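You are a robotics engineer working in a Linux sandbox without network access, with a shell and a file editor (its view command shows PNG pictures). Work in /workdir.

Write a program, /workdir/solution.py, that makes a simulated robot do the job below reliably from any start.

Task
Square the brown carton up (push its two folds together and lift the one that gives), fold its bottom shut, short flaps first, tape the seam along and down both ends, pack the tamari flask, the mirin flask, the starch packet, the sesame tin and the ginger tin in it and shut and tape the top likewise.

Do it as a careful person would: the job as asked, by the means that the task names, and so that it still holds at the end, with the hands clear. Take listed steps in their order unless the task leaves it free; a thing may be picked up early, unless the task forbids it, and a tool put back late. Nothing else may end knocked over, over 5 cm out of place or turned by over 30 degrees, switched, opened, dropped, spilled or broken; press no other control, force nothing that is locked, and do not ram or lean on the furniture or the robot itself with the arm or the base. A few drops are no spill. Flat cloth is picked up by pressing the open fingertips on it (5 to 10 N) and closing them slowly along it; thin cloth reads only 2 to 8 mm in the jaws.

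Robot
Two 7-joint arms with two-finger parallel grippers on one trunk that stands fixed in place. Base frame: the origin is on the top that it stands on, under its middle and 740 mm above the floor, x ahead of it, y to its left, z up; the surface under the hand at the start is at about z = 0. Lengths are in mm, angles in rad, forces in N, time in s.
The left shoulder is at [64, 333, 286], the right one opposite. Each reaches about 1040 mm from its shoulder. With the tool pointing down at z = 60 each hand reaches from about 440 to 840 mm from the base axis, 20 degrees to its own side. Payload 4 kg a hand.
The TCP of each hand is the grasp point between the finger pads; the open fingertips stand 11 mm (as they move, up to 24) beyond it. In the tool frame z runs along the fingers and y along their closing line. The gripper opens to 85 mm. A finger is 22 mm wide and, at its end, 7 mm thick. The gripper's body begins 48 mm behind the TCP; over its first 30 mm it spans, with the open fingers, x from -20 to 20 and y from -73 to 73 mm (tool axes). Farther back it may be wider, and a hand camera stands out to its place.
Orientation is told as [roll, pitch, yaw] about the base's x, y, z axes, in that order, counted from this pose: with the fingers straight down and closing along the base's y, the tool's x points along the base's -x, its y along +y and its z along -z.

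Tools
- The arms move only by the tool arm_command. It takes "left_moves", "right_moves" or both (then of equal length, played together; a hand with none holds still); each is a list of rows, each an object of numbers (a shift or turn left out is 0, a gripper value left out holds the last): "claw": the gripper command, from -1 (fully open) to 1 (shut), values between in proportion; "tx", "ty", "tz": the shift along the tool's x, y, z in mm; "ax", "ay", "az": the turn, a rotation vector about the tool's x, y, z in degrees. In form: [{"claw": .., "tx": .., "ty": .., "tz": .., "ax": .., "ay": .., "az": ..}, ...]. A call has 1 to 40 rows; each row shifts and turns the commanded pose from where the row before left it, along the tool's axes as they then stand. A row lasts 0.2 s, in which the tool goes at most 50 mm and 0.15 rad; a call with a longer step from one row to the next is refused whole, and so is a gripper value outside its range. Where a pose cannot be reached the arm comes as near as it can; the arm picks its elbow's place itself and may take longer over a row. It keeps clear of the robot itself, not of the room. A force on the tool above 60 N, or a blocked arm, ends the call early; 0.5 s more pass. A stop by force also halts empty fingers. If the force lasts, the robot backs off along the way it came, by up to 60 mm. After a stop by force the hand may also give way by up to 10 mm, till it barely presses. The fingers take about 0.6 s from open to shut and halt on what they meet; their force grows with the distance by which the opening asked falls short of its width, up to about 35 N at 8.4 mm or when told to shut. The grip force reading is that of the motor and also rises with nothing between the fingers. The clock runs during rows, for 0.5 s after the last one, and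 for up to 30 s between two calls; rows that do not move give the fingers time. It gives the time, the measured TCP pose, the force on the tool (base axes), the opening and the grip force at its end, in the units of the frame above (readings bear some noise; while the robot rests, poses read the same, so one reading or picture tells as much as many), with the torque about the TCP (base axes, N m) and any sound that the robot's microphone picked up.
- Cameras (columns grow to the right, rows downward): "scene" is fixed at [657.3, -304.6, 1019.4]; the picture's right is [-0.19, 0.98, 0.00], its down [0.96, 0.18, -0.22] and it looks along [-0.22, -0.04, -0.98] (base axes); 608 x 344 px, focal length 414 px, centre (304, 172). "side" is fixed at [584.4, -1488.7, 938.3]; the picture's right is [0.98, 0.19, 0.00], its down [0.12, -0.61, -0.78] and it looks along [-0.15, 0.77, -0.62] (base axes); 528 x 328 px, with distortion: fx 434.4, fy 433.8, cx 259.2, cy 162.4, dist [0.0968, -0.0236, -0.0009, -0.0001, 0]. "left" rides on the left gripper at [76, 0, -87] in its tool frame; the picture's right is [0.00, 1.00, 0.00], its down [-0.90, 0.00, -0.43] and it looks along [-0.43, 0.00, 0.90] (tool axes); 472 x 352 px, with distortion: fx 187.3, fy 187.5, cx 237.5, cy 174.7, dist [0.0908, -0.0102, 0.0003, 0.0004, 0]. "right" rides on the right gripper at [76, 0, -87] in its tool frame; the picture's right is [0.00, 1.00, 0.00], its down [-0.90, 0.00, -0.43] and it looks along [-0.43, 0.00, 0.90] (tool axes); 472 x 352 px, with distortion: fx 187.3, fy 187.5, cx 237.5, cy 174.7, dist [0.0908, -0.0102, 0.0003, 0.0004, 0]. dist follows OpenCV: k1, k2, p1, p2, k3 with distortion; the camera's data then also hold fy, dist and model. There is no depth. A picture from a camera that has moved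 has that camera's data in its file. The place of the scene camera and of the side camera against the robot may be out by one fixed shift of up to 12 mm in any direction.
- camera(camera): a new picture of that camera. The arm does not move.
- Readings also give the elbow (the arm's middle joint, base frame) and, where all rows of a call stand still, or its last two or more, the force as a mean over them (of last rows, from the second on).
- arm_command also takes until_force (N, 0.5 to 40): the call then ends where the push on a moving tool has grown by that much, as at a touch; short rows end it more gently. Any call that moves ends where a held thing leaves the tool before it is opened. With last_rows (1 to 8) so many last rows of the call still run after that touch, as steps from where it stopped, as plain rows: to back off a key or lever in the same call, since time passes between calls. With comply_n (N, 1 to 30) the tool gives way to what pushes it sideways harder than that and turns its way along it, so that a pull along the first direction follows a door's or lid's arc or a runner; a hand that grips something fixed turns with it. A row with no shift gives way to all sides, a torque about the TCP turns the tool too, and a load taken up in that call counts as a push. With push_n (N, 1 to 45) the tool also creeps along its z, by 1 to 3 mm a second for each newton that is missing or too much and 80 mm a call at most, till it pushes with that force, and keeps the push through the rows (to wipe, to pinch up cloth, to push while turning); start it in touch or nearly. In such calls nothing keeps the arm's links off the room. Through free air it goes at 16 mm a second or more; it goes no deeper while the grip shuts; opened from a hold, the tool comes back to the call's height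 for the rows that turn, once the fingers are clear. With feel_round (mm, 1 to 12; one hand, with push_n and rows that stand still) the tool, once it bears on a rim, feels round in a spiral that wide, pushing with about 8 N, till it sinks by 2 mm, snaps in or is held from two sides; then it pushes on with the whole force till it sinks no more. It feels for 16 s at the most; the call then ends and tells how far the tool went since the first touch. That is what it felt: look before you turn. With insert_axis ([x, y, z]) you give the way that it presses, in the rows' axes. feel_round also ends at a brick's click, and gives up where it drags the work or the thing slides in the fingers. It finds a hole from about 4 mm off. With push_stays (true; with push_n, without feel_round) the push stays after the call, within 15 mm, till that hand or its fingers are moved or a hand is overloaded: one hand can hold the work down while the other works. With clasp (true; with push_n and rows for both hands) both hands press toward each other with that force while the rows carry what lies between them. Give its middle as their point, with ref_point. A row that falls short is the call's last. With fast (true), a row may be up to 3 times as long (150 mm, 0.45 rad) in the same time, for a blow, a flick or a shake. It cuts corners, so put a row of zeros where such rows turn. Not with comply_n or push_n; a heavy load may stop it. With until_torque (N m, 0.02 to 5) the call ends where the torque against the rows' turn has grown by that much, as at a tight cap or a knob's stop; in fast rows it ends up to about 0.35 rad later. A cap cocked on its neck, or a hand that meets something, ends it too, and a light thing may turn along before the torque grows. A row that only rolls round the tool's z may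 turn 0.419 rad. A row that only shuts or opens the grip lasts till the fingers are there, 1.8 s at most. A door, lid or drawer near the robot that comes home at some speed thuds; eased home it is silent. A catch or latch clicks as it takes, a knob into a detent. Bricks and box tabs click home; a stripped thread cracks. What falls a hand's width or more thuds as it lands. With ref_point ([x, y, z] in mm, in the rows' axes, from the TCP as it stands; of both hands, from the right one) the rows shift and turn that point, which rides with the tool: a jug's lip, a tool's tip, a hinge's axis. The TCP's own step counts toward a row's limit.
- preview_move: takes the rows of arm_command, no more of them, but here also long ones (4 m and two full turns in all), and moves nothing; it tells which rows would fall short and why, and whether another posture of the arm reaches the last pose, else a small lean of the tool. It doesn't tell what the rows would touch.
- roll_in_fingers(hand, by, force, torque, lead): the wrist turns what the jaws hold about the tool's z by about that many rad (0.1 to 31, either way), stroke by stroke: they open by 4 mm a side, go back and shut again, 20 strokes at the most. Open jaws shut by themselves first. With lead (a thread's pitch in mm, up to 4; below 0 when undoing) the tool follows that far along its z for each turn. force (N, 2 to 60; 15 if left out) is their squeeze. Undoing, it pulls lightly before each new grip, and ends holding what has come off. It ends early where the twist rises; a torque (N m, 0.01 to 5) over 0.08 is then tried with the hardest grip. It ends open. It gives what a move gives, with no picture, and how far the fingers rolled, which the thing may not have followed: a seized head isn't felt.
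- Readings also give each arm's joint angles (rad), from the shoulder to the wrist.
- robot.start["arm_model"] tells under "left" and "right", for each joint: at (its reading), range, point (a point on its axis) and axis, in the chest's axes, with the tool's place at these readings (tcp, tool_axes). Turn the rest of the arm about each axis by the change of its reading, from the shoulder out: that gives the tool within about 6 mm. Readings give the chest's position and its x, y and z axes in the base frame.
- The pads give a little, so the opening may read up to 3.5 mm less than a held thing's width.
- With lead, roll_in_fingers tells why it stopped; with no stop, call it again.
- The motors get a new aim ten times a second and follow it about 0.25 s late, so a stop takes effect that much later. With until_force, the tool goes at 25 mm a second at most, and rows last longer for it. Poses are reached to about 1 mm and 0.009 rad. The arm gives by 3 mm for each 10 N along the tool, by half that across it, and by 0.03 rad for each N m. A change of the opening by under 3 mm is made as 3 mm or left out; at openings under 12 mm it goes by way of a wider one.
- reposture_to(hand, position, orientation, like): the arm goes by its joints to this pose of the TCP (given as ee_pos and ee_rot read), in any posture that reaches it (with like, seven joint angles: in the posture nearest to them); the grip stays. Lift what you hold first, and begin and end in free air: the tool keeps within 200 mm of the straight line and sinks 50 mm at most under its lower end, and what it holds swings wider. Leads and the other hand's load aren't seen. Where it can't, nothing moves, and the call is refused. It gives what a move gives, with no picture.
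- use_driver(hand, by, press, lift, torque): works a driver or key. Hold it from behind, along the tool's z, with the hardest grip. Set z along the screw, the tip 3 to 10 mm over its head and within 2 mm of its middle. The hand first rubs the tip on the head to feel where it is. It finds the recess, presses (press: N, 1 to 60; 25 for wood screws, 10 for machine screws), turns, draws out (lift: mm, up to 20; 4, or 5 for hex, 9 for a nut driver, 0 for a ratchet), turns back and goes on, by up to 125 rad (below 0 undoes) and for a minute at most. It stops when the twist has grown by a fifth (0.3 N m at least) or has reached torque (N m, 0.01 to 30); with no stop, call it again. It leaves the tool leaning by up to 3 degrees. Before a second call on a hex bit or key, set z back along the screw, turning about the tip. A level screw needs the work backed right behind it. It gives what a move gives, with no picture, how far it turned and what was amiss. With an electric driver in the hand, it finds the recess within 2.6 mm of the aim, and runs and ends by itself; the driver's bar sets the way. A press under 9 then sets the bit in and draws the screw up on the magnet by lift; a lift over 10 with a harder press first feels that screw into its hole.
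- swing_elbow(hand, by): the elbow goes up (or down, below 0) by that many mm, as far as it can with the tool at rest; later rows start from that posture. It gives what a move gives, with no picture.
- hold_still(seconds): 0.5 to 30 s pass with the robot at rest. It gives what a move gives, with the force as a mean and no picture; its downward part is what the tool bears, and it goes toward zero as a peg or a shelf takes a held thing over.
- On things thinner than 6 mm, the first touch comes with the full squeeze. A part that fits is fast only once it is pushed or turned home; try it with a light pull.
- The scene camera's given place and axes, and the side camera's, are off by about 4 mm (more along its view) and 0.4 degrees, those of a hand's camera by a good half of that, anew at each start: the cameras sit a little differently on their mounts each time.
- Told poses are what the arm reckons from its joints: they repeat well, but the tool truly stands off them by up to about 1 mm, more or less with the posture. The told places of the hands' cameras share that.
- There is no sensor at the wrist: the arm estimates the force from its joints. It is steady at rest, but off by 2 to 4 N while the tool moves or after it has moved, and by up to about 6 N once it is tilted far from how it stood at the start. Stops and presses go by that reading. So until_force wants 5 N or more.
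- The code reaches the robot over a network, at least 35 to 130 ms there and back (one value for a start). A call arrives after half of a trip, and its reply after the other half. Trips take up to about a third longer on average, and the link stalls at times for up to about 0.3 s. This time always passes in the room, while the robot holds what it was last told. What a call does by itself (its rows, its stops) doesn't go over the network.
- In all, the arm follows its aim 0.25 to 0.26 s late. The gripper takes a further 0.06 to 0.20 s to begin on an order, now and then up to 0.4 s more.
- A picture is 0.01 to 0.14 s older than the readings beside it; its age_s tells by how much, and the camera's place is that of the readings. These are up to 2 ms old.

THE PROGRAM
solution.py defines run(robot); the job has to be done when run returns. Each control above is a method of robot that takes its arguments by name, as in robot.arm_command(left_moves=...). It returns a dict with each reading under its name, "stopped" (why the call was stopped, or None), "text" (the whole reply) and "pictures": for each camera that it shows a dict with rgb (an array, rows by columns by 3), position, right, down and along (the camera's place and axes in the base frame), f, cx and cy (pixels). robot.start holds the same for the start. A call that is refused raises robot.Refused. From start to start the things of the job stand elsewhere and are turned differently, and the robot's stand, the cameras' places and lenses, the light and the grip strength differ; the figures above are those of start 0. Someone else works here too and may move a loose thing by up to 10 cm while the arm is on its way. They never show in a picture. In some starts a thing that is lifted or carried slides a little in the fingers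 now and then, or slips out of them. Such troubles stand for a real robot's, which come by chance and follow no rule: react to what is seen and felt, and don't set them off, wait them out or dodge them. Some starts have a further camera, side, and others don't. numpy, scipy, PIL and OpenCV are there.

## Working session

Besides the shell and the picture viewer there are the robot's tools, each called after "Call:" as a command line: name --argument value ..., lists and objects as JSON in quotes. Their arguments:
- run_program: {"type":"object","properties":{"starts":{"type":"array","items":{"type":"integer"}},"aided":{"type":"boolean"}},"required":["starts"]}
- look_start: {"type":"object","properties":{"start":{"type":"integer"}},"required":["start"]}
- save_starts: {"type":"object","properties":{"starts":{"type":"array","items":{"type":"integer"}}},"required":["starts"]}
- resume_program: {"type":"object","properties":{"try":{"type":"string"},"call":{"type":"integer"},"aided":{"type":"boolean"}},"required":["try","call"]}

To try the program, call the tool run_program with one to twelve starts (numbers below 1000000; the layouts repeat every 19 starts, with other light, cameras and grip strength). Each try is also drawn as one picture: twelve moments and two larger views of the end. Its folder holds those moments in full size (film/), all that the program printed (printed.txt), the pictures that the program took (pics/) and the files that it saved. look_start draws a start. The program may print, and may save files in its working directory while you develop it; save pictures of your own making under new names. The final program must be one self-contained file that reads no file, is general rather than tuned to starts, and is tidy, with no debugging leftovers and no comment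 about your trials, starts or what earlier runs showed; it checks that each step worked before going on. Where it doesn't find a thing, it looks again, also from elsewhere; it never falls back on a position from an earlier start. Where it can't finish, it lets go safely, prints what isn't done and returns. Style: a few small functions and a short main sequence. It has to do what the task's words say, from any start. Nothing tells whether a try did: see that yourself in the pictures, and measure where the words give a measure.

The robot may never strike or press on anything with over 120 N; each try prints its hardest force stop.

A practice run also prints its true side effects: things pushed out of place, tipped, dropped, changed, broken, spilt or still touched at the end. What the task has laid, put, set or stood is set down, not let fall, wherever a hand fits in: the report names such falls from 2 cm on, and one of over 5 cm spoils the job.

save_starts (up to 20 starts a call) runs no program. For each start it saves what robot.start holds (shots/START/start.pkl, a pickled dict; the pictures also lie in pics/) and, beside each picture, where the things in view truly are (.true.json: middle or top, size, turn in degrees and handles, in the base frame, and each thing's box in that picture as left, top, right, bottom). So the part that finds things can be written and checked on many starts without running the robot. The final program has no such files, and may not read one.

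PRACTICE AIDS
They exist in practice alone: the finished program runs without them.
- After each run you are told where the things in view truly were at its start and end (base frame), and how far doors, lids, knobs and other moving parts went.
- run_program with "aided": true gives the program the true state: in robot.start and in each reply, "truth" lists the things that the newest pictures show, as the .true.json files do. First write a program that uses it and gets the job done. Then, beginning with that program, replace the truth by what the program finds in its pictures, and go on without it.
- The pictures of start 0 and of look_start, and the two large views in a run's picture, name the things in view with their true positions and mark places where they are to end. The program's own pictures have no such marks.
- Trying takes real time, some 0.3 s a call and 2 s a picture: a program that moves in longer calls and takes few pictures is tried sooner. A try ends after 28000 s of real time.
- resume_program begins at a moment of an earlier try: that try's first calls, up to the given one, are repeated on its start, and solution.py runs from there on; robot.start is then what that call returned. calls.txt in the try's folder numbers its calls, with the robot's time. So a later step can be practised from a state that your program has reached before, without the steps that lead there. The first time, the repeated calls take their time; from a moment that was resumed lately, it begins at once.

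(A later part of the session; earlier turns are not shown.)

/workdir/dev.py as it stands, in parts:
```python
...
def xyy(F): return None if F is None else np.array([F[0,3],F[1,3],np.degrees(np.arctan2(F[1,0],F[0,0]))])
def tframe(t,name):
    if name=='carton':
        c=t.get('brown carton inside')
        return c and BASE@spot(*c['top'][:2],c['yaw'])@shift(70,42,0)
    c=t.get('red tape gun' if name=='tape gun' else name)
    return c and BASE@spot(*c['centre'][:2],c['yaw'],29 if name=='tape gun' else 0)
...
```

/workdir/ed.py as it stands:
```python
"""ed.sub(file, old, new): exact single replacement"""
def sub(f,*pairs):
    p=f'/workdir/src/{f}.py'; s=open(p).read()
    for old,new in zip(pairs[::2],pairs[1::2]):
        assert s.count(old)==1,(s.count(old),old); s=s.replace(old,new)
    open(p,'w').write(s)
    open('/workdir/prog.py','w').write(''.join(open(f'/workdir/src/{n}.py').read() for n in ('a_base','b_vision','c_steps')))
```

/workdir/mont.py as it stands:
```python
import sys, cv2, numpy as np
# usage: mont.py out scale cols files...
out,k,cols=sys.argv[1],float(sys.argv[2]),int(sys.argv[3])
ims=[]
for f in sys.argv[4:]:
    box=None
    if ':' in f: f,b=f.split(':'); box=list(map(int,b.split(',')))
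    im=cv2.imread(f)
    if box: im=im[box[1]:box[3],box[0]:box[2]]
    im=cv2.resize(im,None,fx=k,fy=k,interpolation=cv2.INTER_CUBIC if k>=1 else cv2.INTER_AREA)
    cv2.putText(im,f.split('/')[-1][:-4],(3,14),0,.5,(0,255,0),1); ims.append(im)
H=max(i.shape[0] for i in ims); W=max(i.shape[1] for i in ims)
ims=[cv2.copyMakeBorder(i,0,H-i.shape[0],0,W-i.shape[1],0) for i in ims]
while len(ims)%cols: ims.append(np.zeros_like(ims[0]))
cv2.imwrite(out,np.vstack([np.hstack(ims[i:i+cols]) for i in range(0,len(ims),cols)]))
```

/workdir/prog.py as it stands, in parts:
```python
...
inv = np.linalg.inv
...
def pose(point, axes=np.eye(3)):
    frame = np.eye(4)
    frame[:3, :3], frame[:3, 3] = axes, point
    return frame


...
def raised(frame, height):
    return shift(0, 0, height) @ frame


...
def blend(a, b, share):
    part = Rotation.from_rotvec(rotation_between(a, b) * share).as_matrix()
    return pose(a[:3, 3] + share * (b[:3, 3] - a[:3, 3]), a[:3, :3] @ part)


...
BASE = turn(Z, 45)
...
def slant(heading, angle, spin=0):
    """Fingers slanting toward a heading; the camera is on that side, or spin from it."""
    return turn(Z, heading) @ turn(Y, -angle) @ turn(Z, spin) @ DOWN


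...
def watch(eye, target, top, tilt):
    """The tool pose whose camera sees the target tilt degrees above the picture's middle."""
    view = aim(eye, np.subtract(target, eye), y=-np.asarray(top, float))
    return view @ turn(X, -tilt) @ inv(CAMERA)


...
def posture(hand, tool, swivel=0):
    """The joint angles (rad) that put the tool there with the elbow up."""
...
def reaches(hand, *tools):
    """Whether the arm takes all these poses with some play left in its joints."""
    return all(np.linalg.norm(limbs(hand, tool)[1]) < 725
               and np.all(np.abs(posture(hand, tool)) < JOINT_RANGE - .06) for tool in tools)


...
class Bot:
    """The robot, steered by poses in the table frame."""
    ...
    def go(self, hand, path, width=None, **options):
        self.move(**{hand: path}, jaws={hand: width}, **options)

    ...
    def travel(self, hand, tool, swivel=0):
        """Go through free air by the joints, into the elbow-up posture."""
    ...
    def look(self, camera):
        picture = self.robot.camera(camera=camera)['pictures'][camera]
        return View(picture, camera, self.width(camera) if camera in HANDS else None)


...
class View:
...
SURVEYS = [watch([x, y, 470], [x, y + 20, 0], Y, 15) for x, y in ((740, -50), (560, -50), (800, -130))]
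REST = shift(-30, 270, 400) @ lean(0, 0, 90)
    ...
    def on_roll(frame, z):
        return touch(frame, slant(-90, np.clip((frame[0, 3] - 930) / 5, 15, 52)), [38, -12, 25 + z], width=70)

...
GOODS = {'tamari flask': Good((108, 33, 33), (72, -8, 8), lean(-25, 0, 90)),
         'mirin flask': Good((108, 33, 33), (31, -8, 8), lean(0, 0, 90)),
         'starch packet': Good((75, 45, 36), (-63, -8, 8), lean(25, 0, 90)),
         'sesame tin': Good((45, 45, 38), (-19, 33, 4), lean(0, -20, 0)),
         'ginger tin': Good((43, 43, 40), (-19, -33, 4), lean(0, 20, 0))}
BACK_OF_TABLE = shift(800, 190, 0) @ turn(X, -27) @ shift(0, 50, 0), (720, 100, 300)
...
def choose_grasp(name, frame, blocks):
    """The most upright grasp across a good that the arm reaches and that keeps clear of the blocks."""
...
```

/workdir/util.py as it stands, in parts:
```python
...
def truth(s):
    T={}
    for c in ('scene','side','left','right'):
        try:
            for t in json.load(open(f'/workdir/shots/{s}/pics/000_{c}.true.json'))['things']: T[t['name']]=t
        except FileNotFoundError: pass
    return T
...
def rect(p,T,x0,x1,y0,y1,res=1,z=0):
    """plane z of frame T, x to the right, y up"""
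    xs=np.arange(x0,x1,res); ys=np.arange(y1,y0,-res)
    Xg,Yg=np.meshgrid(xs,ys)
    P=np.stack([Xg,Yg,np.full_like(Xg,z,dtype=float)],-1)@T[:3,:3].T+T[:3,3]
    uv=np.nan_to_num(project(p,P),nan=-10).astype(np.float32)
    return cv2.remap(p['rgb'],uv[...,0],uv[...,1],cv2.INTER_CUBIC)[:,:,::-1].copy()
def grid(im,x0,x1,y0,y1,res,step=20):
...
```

```bash
cd /workdir; ls runs/060_start11/see; python - <<'E'
import pickle,cv2,glob,numpy as np
ims=[]
for n in ('049_search_table','063_locate','068_locate'):
    d=pickle.load(open(f'/workdir/runs/060_start11/see/{n}.pkl','rb')); a=d['args'][0]
    for v in (a if isinstance(a,list) else [a]): ims.append(cv2.resize(v['picture']['rgb'][:,:,::-1],None,fx=1.5,fy=1.5,interpolation=cv2.INTER_CUBIC))
H=max(i.shape[0] for i in ims);W=max(i.shape[1] for i in ims)
ims=[cv2.copyMakeBorder(i,0,H-i.shape[0],0,W-i.shape[1],0) for i in ims]
cv2.imwrite('v/a.png',np.vstack([np.hstack(ims[:2]),np.hstack(ims[2:])]))
print({k:(v if k!='rgb' else v.shape) for k,v in a['picture'].items()})
E
```

```text
006_locate_box.pkl
022_locate_box.pkl
045_locate_box.pkl
049_search_table.pkl
051_locate.pkl
055_search_table.pkl
057_locate.pkl
061_search_table.pkl
063_locate.pkl
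068_locate.pkl
{'position': array([ 723.1, -702.6,  304.5]), 'right': array([-0.7094, -0.7048,  0.0037]), 'down': array([-0.693 ,  0.6985,  0.1783]), 'along': array([-0.1283,  0.1239, -0.9839]), 'f': 187.3, 'cx': 237.5, 'cy': 174.7, 'fy': 187.5, 'dist': array([ 0.0908, -0.0102,  0.0003,  0.0004,  0.    ]), 'model': 'radial', 'age_s': 0.048, 'rgb': (352, 472, 3)}
```

View /workdir/v/a.png

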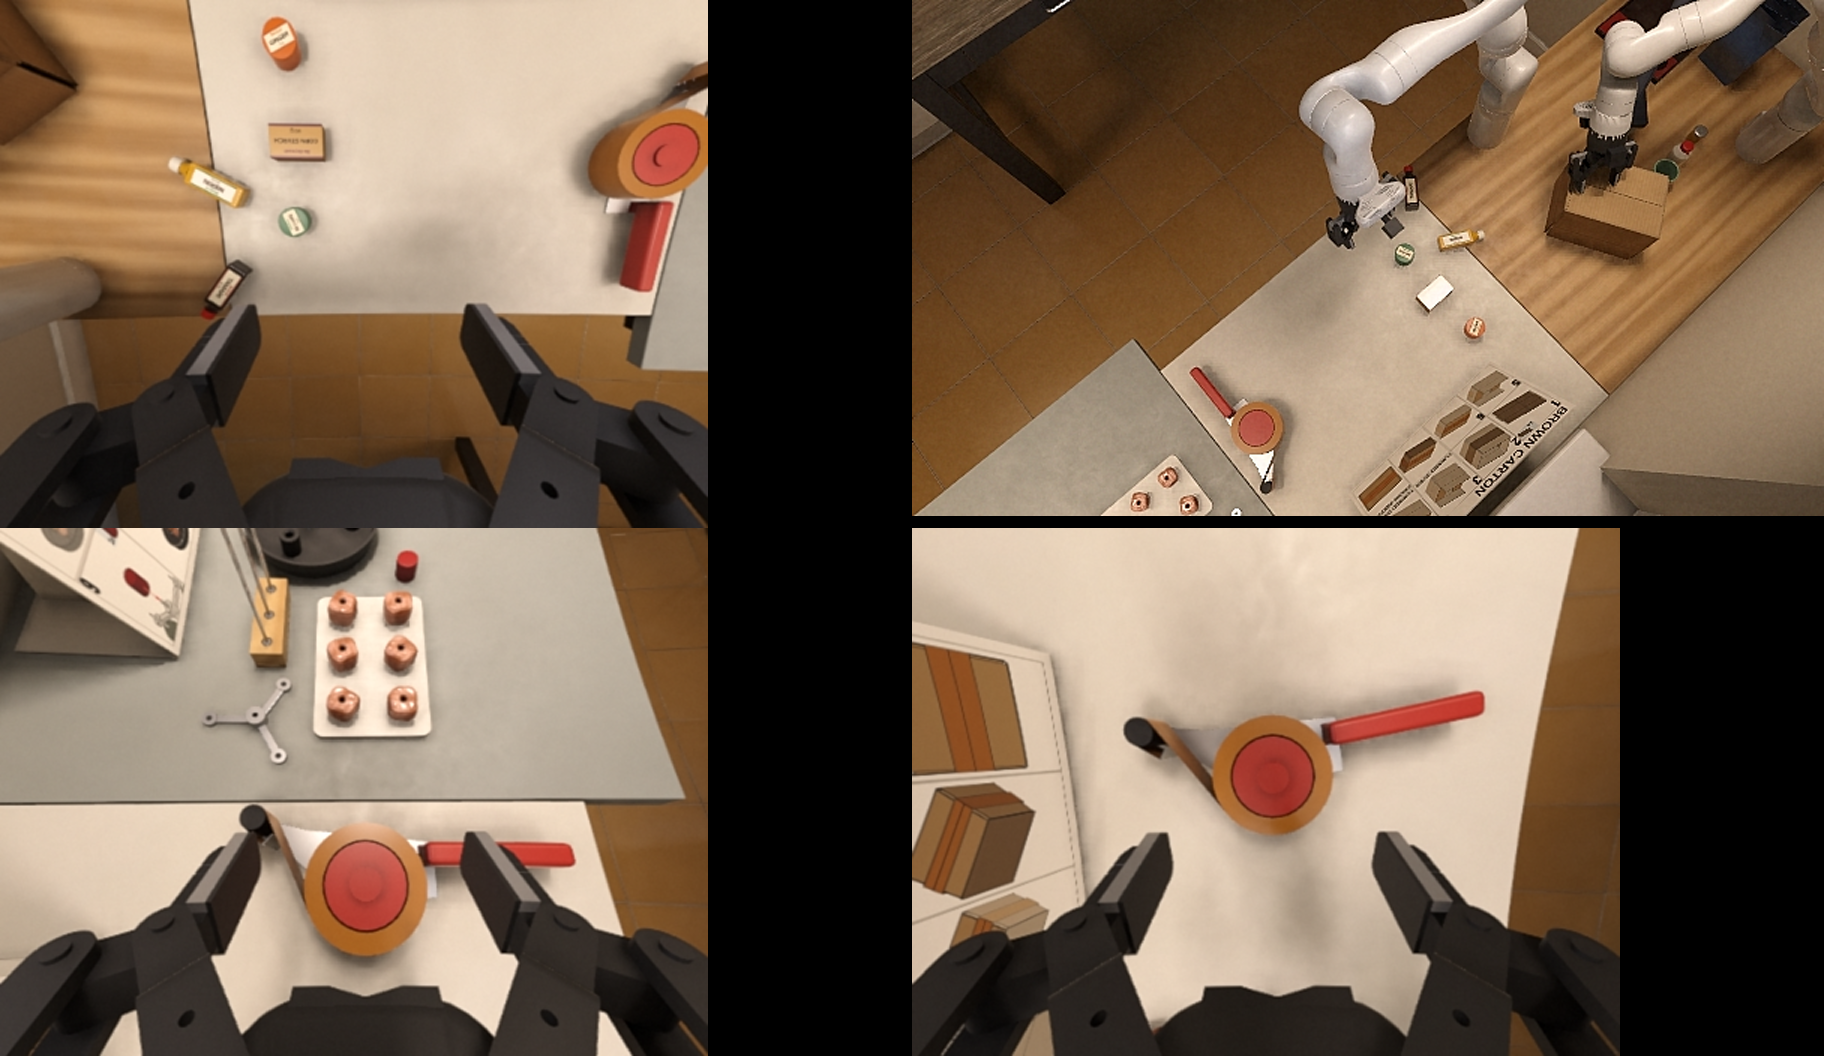

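```bash
cd /workdir; ls runs | tr '\n' ' '; echo; for r in 045 046 047 048 049 050 051 052; do ls runs/${r}_*/ | tr '\n' ' ' | cut -c1-400; echo; done; python - <<'E'
import pickle,cv2,numpy as np,util
from prog import *
import dev
d=pickle.load(open('runs/060_start11/see/063_locate.pkl','rb')); v=d['args'][0]; G=dev.tframe(v['truth'],'tape gun'); print(v['truth']['red tape gun'])
v2=pickle.load(open('runs/060_start11/see/049_search_table.pkl','rb'))['args'][0]
ims=[]
for p in (v['picture'],v2[0]['picture'],v2[1]['picture']):
    im=util.rect(p,inv(BASE)@G,-170,180,-90,90,res=.5,z=25); ims.append(util.grid(im,-170,180,-90,90,.5))
cv2.imwrite('v/a.png',np.vstack(ims))
E
```

```text
002_start1 003_start1 004_start1 005_start1 006_start1 007_start9 008_start7 009_start7 010_start7 011_start9 012_start9 013_start9 014_start1 015_start1 016_start1 017_start1 018_start1 019_start1 020_start1 021_start1 022_start1 023_start1 024_start1 025_start1 026_start3 027_start3 028_start3 029_start3 030_start3 031_start3 032_start3 033_start3 034_start3 035_start3 036_start3 037_start3 038_start3 039_start3 040_start3 041_start3 042_start3 043_start3 044_start3 045_start3 046_start3 047_start3 048_start3 049_start3 050_start3 051_start3 052_start3 053_start3 054_start11 054_start3 055_start11 056_start11 057_start11 058_start11 059_start11 060_start11 
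calls.txt end.state film film.png l1.pkl l1.png paths.log pics printed.txt solution.py start.state 

calls.txt down.pkl down.png end.state film film.png l1.pkl l1.png off.pkl off.png paths.log pics printed.txt solution.py start.state 

calls.txt cut.pkl cut.png down.pkl down.png film film.png off.pkl off.png paths.log pics printed.txt solution.py start.state 

calls.txt cut.pkl cut.png down.pkl down.png end.state film film.png off.pkl off.png paths.log pics printed.txt solution.py start.state 

above.pkl above.png calls.txt clasp.pkl clasp.png end.state film film.png flipped.pkl flipped.png level.pkl level.png paths.log pics printed.txt rolled.pkl rolled.png solution.py start.state stowed.pkl stowed.png 

back.pkl back.png calls.txt end.state film film.png ginger.pkl ginger.png mirin.pkl mirin.png paths.log pics printed.txt rest.pkl rest.png sesame.pkl sesame.png solution.py splayed.pkl splayed.png starch.pkl starch.png start.state tamari.pkl tamari.png unsplay.pkl unsplay.png unsplayed.pkl unsplayed.png view1left.pkl view1left.png view1right.pkl view1right.png view2left.pkl view2left.png view2righ

back.pkl back.png calls.txt end.state film film.png ginger.pkl ginger.png mirin.pkl mirin.png paths.log pics printed.txt sesame.pkl sesame.png solution.py starch.pkl starch.png start.state tamari.pkl tamari.png unsplay.pkl unsplay.png unsplayed.pkl unsplayed.png view1left.pkl view1left.png view1right.pkl view1right.png view2left.pkl view2left.png view2right.pkl view2right.png view3left.pkl view3le

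calls.txt deep.pkl deep.png end.state film film.png gun.pkl gun.png inhand.pkl inhand.png l0.pkl l0.png l1.pkl l1.png l2.pkl l2.png l3.pkl l3.png l4.pkl l4.png l5.pkl l5.png l6.pkl l6.png mid.state paths.log pics printed.txt short.pkl short.png solution.py start.state t1.pkl t1.png t2.pkl t2.png t3.pkl t3.png t4.pkl t4.png t5.pkl t5.png 

{'name': 'red tape gun', 'centre': [781.0, -845.0, 29.0], 'size': [307.0, 125.0, 58.0], 'yaw': 45.0, 'tilt': 0, 'foot_top_z': [0.0, 58.0], 'handles': [[727.0, -923.0, 29.0]]}
```

View /workdir/v/a.png

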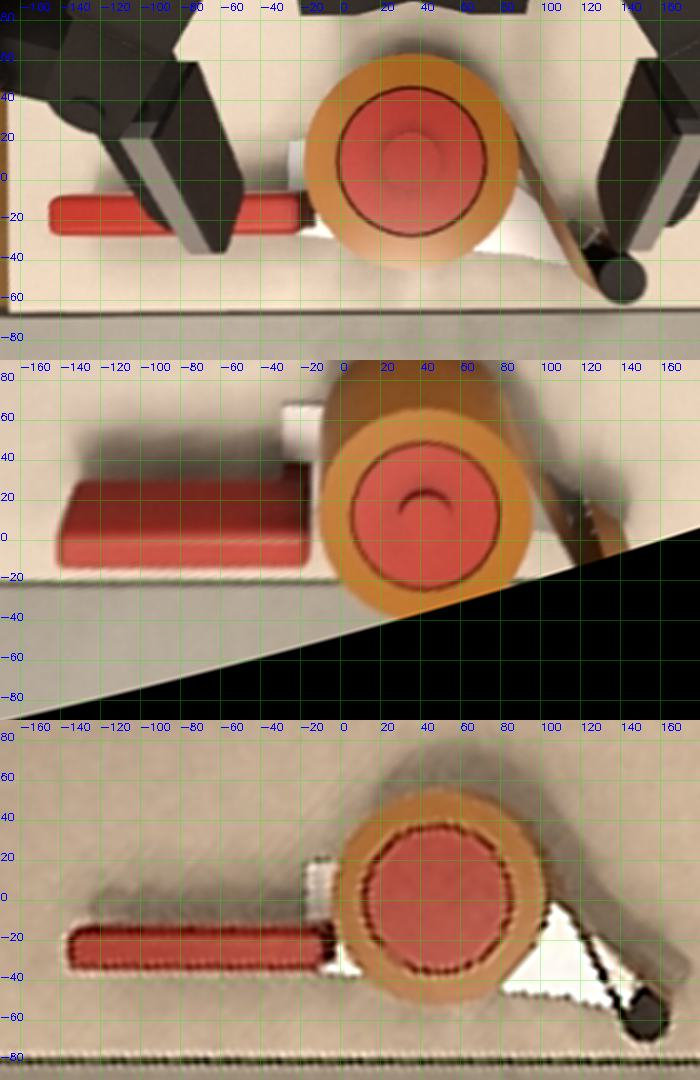

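```bash
cd /workdir; python - <<'E'
import pickle,cv2,numpy as np,util,glob,json
from prog import *
import dev
for n in ('gun','inhand'):
    d=pickle.load(open(f'runs/052_start3/{n}.pkl','rb')); print(n,type(d),d.keys() if isinstance(d,dict) else len(d))
for k in range(19):
    t=util.truth(k).get('red tape gun')
    if t: print(k,t)
for f in sorted(glob.glob('runs/0[34]*_start3/*.pkl')):
    if 'hand' in f or 'gun' in f: print(f)
E
python mont.py v/a.png 1.6 2 runs/052_start3/gun.png runs/052_start3/inhand.png
```

```text
gun <class 'dict'> dict_keys(['position', 'right', 'down', 'along', 'f', 'cx', 'cy', 'fy', 'dist', 'model', 'age_s', 'rgb'])
inhand <class 'dict'> dict_keys(['position', 'right', 'down', 'along', 'f', 'cx', 'cy', 'fy', 'dist', 'model', 'age_s', 'rgb'])
1 {'name': 'red tape gun', 'centre': [701.0, -727.0, 29.0], 'size': [307.0, 125.0, 58.0], 'yaw': 45.0, 'tilt': 0, 'foot_top_z': [0.0, 58.0], 'handles': [[647.0, -805.0, 29.0]], 'box': [141, 200, 237, 288]}
14 {'name': 'red tape gun', 'centre': [710.0, -774.0, 29.0], 'size': [307.0, 125.0, 58.0], 'yaw': 45.0, 'tilt': 0, 'foot_top_z': [0.0, 58.0], 'handles': [[656.0, -853.0, 29.0]], 'box': [105, 218, 215, 312]}
runs/040_start3/gun.pkl
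runs/041_start3/gun.pkl
runs/041_start3/inhand.pkl
```

View /workdir/v/a.png

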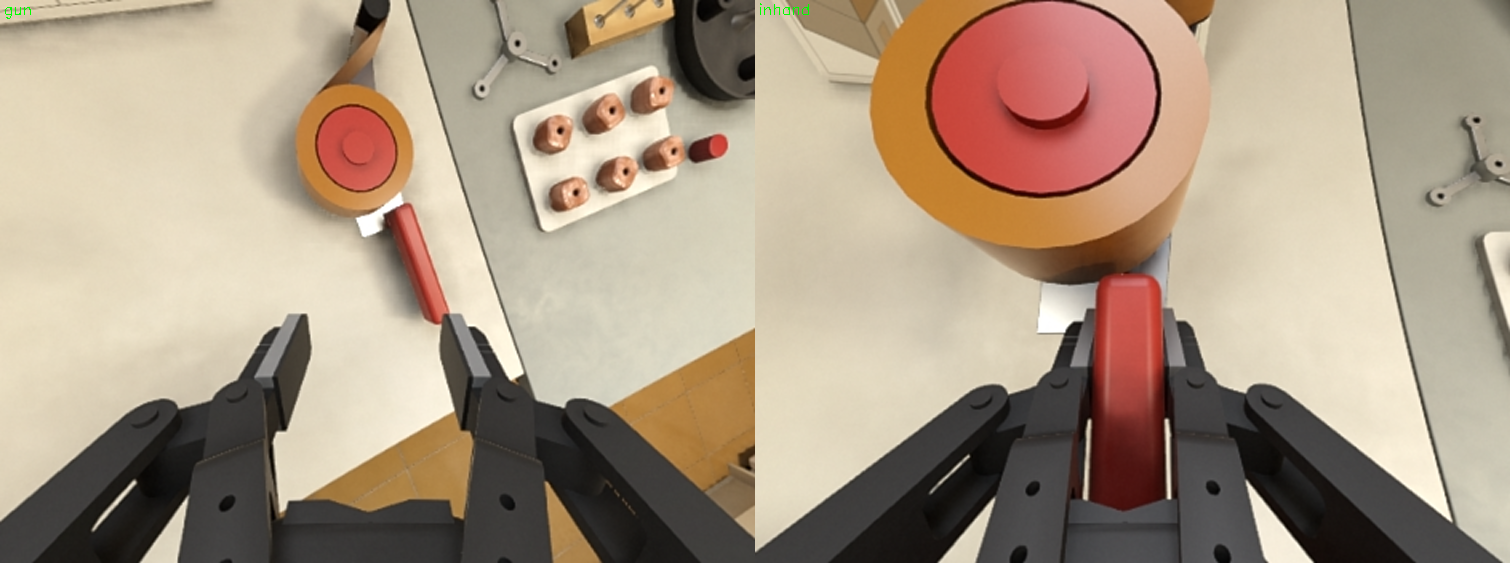

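```bash
cd /workdir; python - <<'E'
import pickle,cv2,numpy as np,util,glob,json
from prog import *
import dev
for k in range(19):
    t=util.truth(k); print(k,*[dev.xyy(dev.tframe(t,n)).round().astype(int) for n in ['carton',*GOODS]])
t=util.truth(0); print({n:t[n]['size'] for n in ['brown carton',*GOODS]})
ims=[]
fs=sorted(glob.glob('runs/056_start11/see/*.pkl')); print(fs)
for f in fs[:3]:
    d=pickle.load(open(f,'rb')); v=d['args'][0]; v=v[0] if isinstance(v,list) else v
    G=dev.tframe(v['truth'],'carton'); im=util.rect(v['picture'],inv(BASE)@G,-200,200,-150,150,res=.6,z=11); ims.append(util.grid(im,-200,200,-150,150,.6,step=50))
ims.append(cv2.resize(v['picture']['rgb'][:,:,::-1],ims[0].shape[1::-1]))
cv2.imwrite('v/a.png',np.vstack([np.hstack(ims[:2]),np.hstack(ims[2:])]))
E
```

```text
0 [774  19 -12] [ 530 -151   88] [ 429  -75 -111] [ 514  141 -157] [544  54 101] [ 511  -44 -114]
1 [782 -92  15] [ 496 -102 -159] [ 500   26 -161] [ 641  111 -102] [ 520  127 -107] [ 532 -189  113]
2 [ 900 -150    4] [ 624 -150  -21] [513 -67 160] [ 651  -44 -177] [ 540   32 -146] [ 732   45 -164]
3 [723 -66  -8] [ 496 -198  -60] [464 -66   0] [437  31  75] [431 132  23] [ 584  127 -118]
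4 [ 775 -104  -28] [527 -88 156] [ 653  105 -161] [424 162 -41] [470  33  -3] [544  78  -2]
5 [775 -85   0] [ 546 -177   13] [521  71 -87] [ 526  -30 -174] [446 132 -95] [ 458   42 -155]
6 [733  10  86] [ 542 -187   20] [530 -72 112] [524 128 -18] [431 -32 -34] [551  30 141]
7 [775 -85   0] [ 505 -184    3] [ 505 -109   -4] [503 -29   5] [ 540  145 -159] [658  71 164]
8 [ 900 -104   15] [ 613 -211    7] [ 612 -108   -4] [663  35  -6] [571   3  14] [ 608  110 -106]
9 [707  30   6] [ 459 -192   41] [392 119 175] [471 -34  70] [ 494  150 -112] [465  52 -93]
10 [906 -97  19] [ 626 -190  -11] [ 612 -120  -11] [ 600    4 -118] [ 517   36 -179] [648 134 110]
11 [875 -84   0] [ 521 -203 -127] [520 -29 152] [656  25 180] [645 -88 113] [644 142  25]
12 [ 818 -119    6] [ 542 -204    5] [561  10  40] [ 448  -80 -129] [424  99  70] [598 137  84]
13 [793 -96   8] [ 497 -220  170] [ 505 -126  -22] [ 429    0 -148] [545 -36 -99] [ 569  106 -177]
14 [775 -85   0] [ 540 -207   24] [ 505 -109   -4] [503 -29   5] [541 158  80] [472 125 103]
15 [884 -48  11] [ 549 -219   -1] [724 113 -16] [645 -83 -80] [ 657   26 -173] [ 570 -130  149]
16 [ 794 -123  -14] [ 426 -173 -169] [508 -95  -8] [516  -3 -14] [418 -12   0] [628  65  32]
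17 [824 -80  -3] [ 584 -180  128] [713 117  58] [ 589   -9 -122] [498  31 162] [ 629  145 -104]
18 [ 811 -127   -7] [ 460 -124 -165] [419 120  82] [494  11 173] [ 588  -72 -119] [543  86 124]
{'brown carton': [200.0, 96.0, 4.0], 'tamari flask': [108.0, 33.0, 33.0], 'mirin flask': [108.0, 33.0, 33.0], 'starch packet': [75.0, 45.0, 36.0], 'sesame tin': [45.0, 45.0, 38.0], 'ginger tin': [43.0, 43.0, 40.0]}
['runs/056_start11/see/006_search_table.pkl', 'runs/056_start11/see/008_locate.pkl', 'runs/056_start11/see/017_locate.pkl', 'runs/056_start11/see/046_locate_box.pkl', 'runs/056_start11/see/058_locate_box.pkl', 'runs/056_start11/see/073_locate_box.pkl']
```

View /workdir/v/a.png

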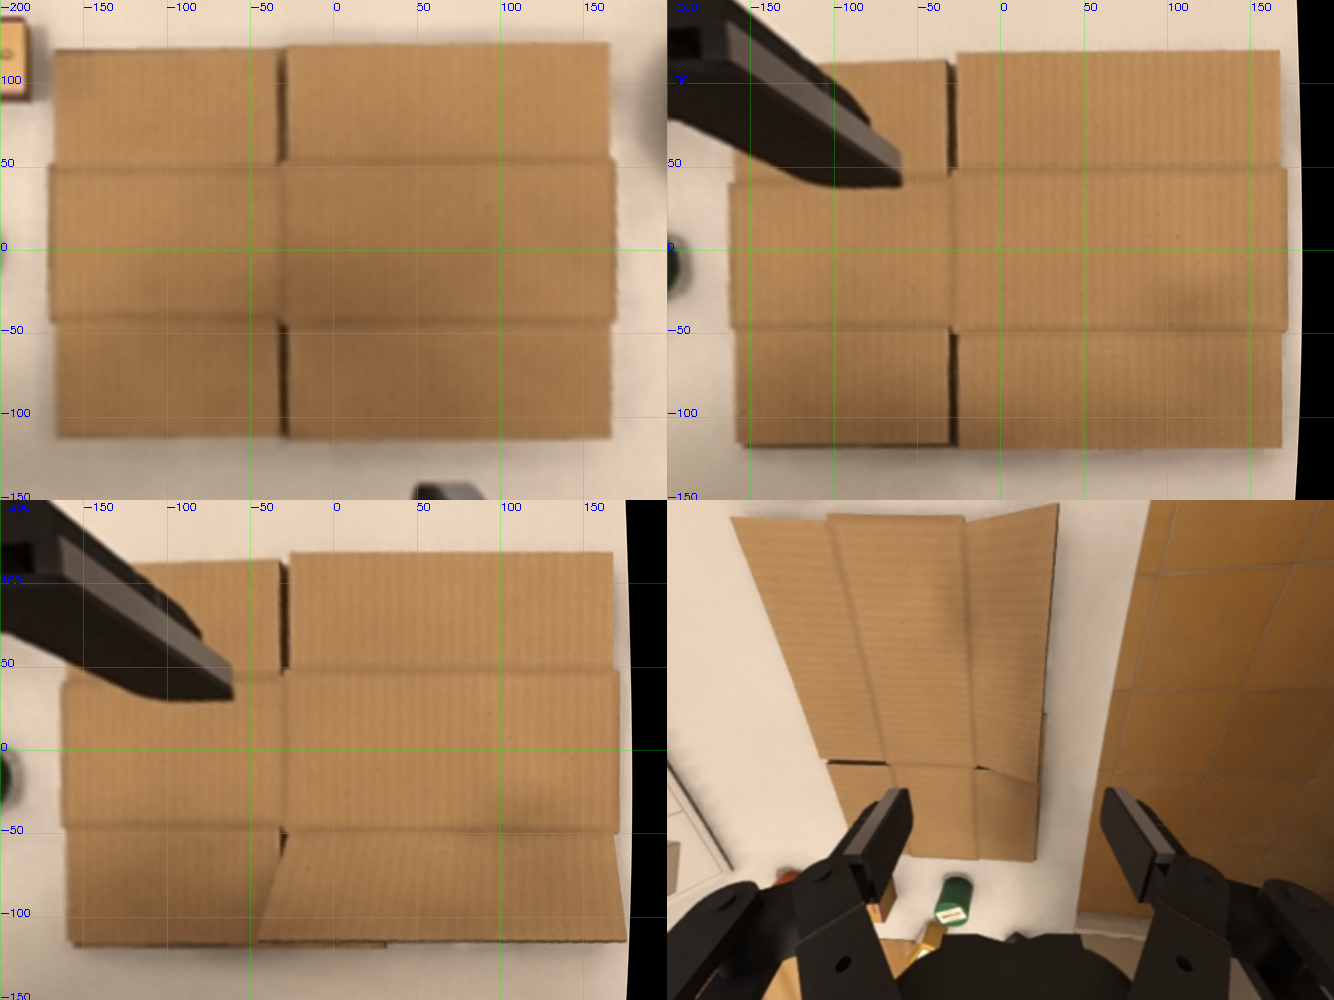

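```bash
cd /workdir; python - <<'E'
from ed import sub
sub('c_steps',
"HOLDING, min(0, 30 - angle * 2 / 3), angle","HOLDING, -20, angle",
"slant(38, 33), 25, angle","slant(38, 33), 35, angle",
"bot.go(R, on_roll(gun, -4), step=6, wait=2)","bot.go(R, on_roll(gun, -10), step=6, wait=2)",
"on_roll(blend(gun, goal, share), -4)","on_roll(blend(gun, goal, share), -10)",
"SURVEYS = [watch([x, y, 470], [x, y + 20, 0], Y, 15) for x, y in ((740, -50), (560, -50), (800, -130))]",
"SURVEYS = [watch([x, y, z], [x + ahead, y + 20, 0], Y, 15)\n           for x, y, z, ahead in ((560, -50, 470, 0), (780, -70, 470, 0), (920, -50, 430, 130))]")
import prog as P
print([(P.reaches('right',s),P.posture('right',s).round(2)) for s in P.SURVEYS])
E
cat > solution.py <<'E'
import sys; sys.path.insert(0,'/workdir')
import dev
from prog import *
import prog as P
def main(robot):
    bot=Bot(robot); t={}
    bot.go(L, pose([240, 220, 380], bot.goal[L][:3, :3])); bot.travel(L, REST)
    for s in SURVEYS[::-1]:
        bot.travel(R,s); t.update(P.search_table([bot.look(R),bot.look('scene')],['carton',*GOODS]))
    for n in GOODS:
        blocks = [(t[o], GOODS[o].size) for o in GOODS if o != n]+[BACK_OF_TABLE]
        bot.travel(R,raised(choose_grasp(n,t[n],blocks),110)); P.locate(bot.look(R),n,t[n])
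def run(robot): dev.go(robot,main)
E
```

```text
[(True, array([-0.73, -0.07,  0.  ,  1.75, -0.23,  1.44,  1.54])), (True, array([-0.79,  0.47,  0.  ,  1.08, -0.23,  1.6 ,  1.57])), (True, array([-0.76,  0.7 , -0.  ,  0.82, -0.23,  1.32,  1.6 ]))]
```

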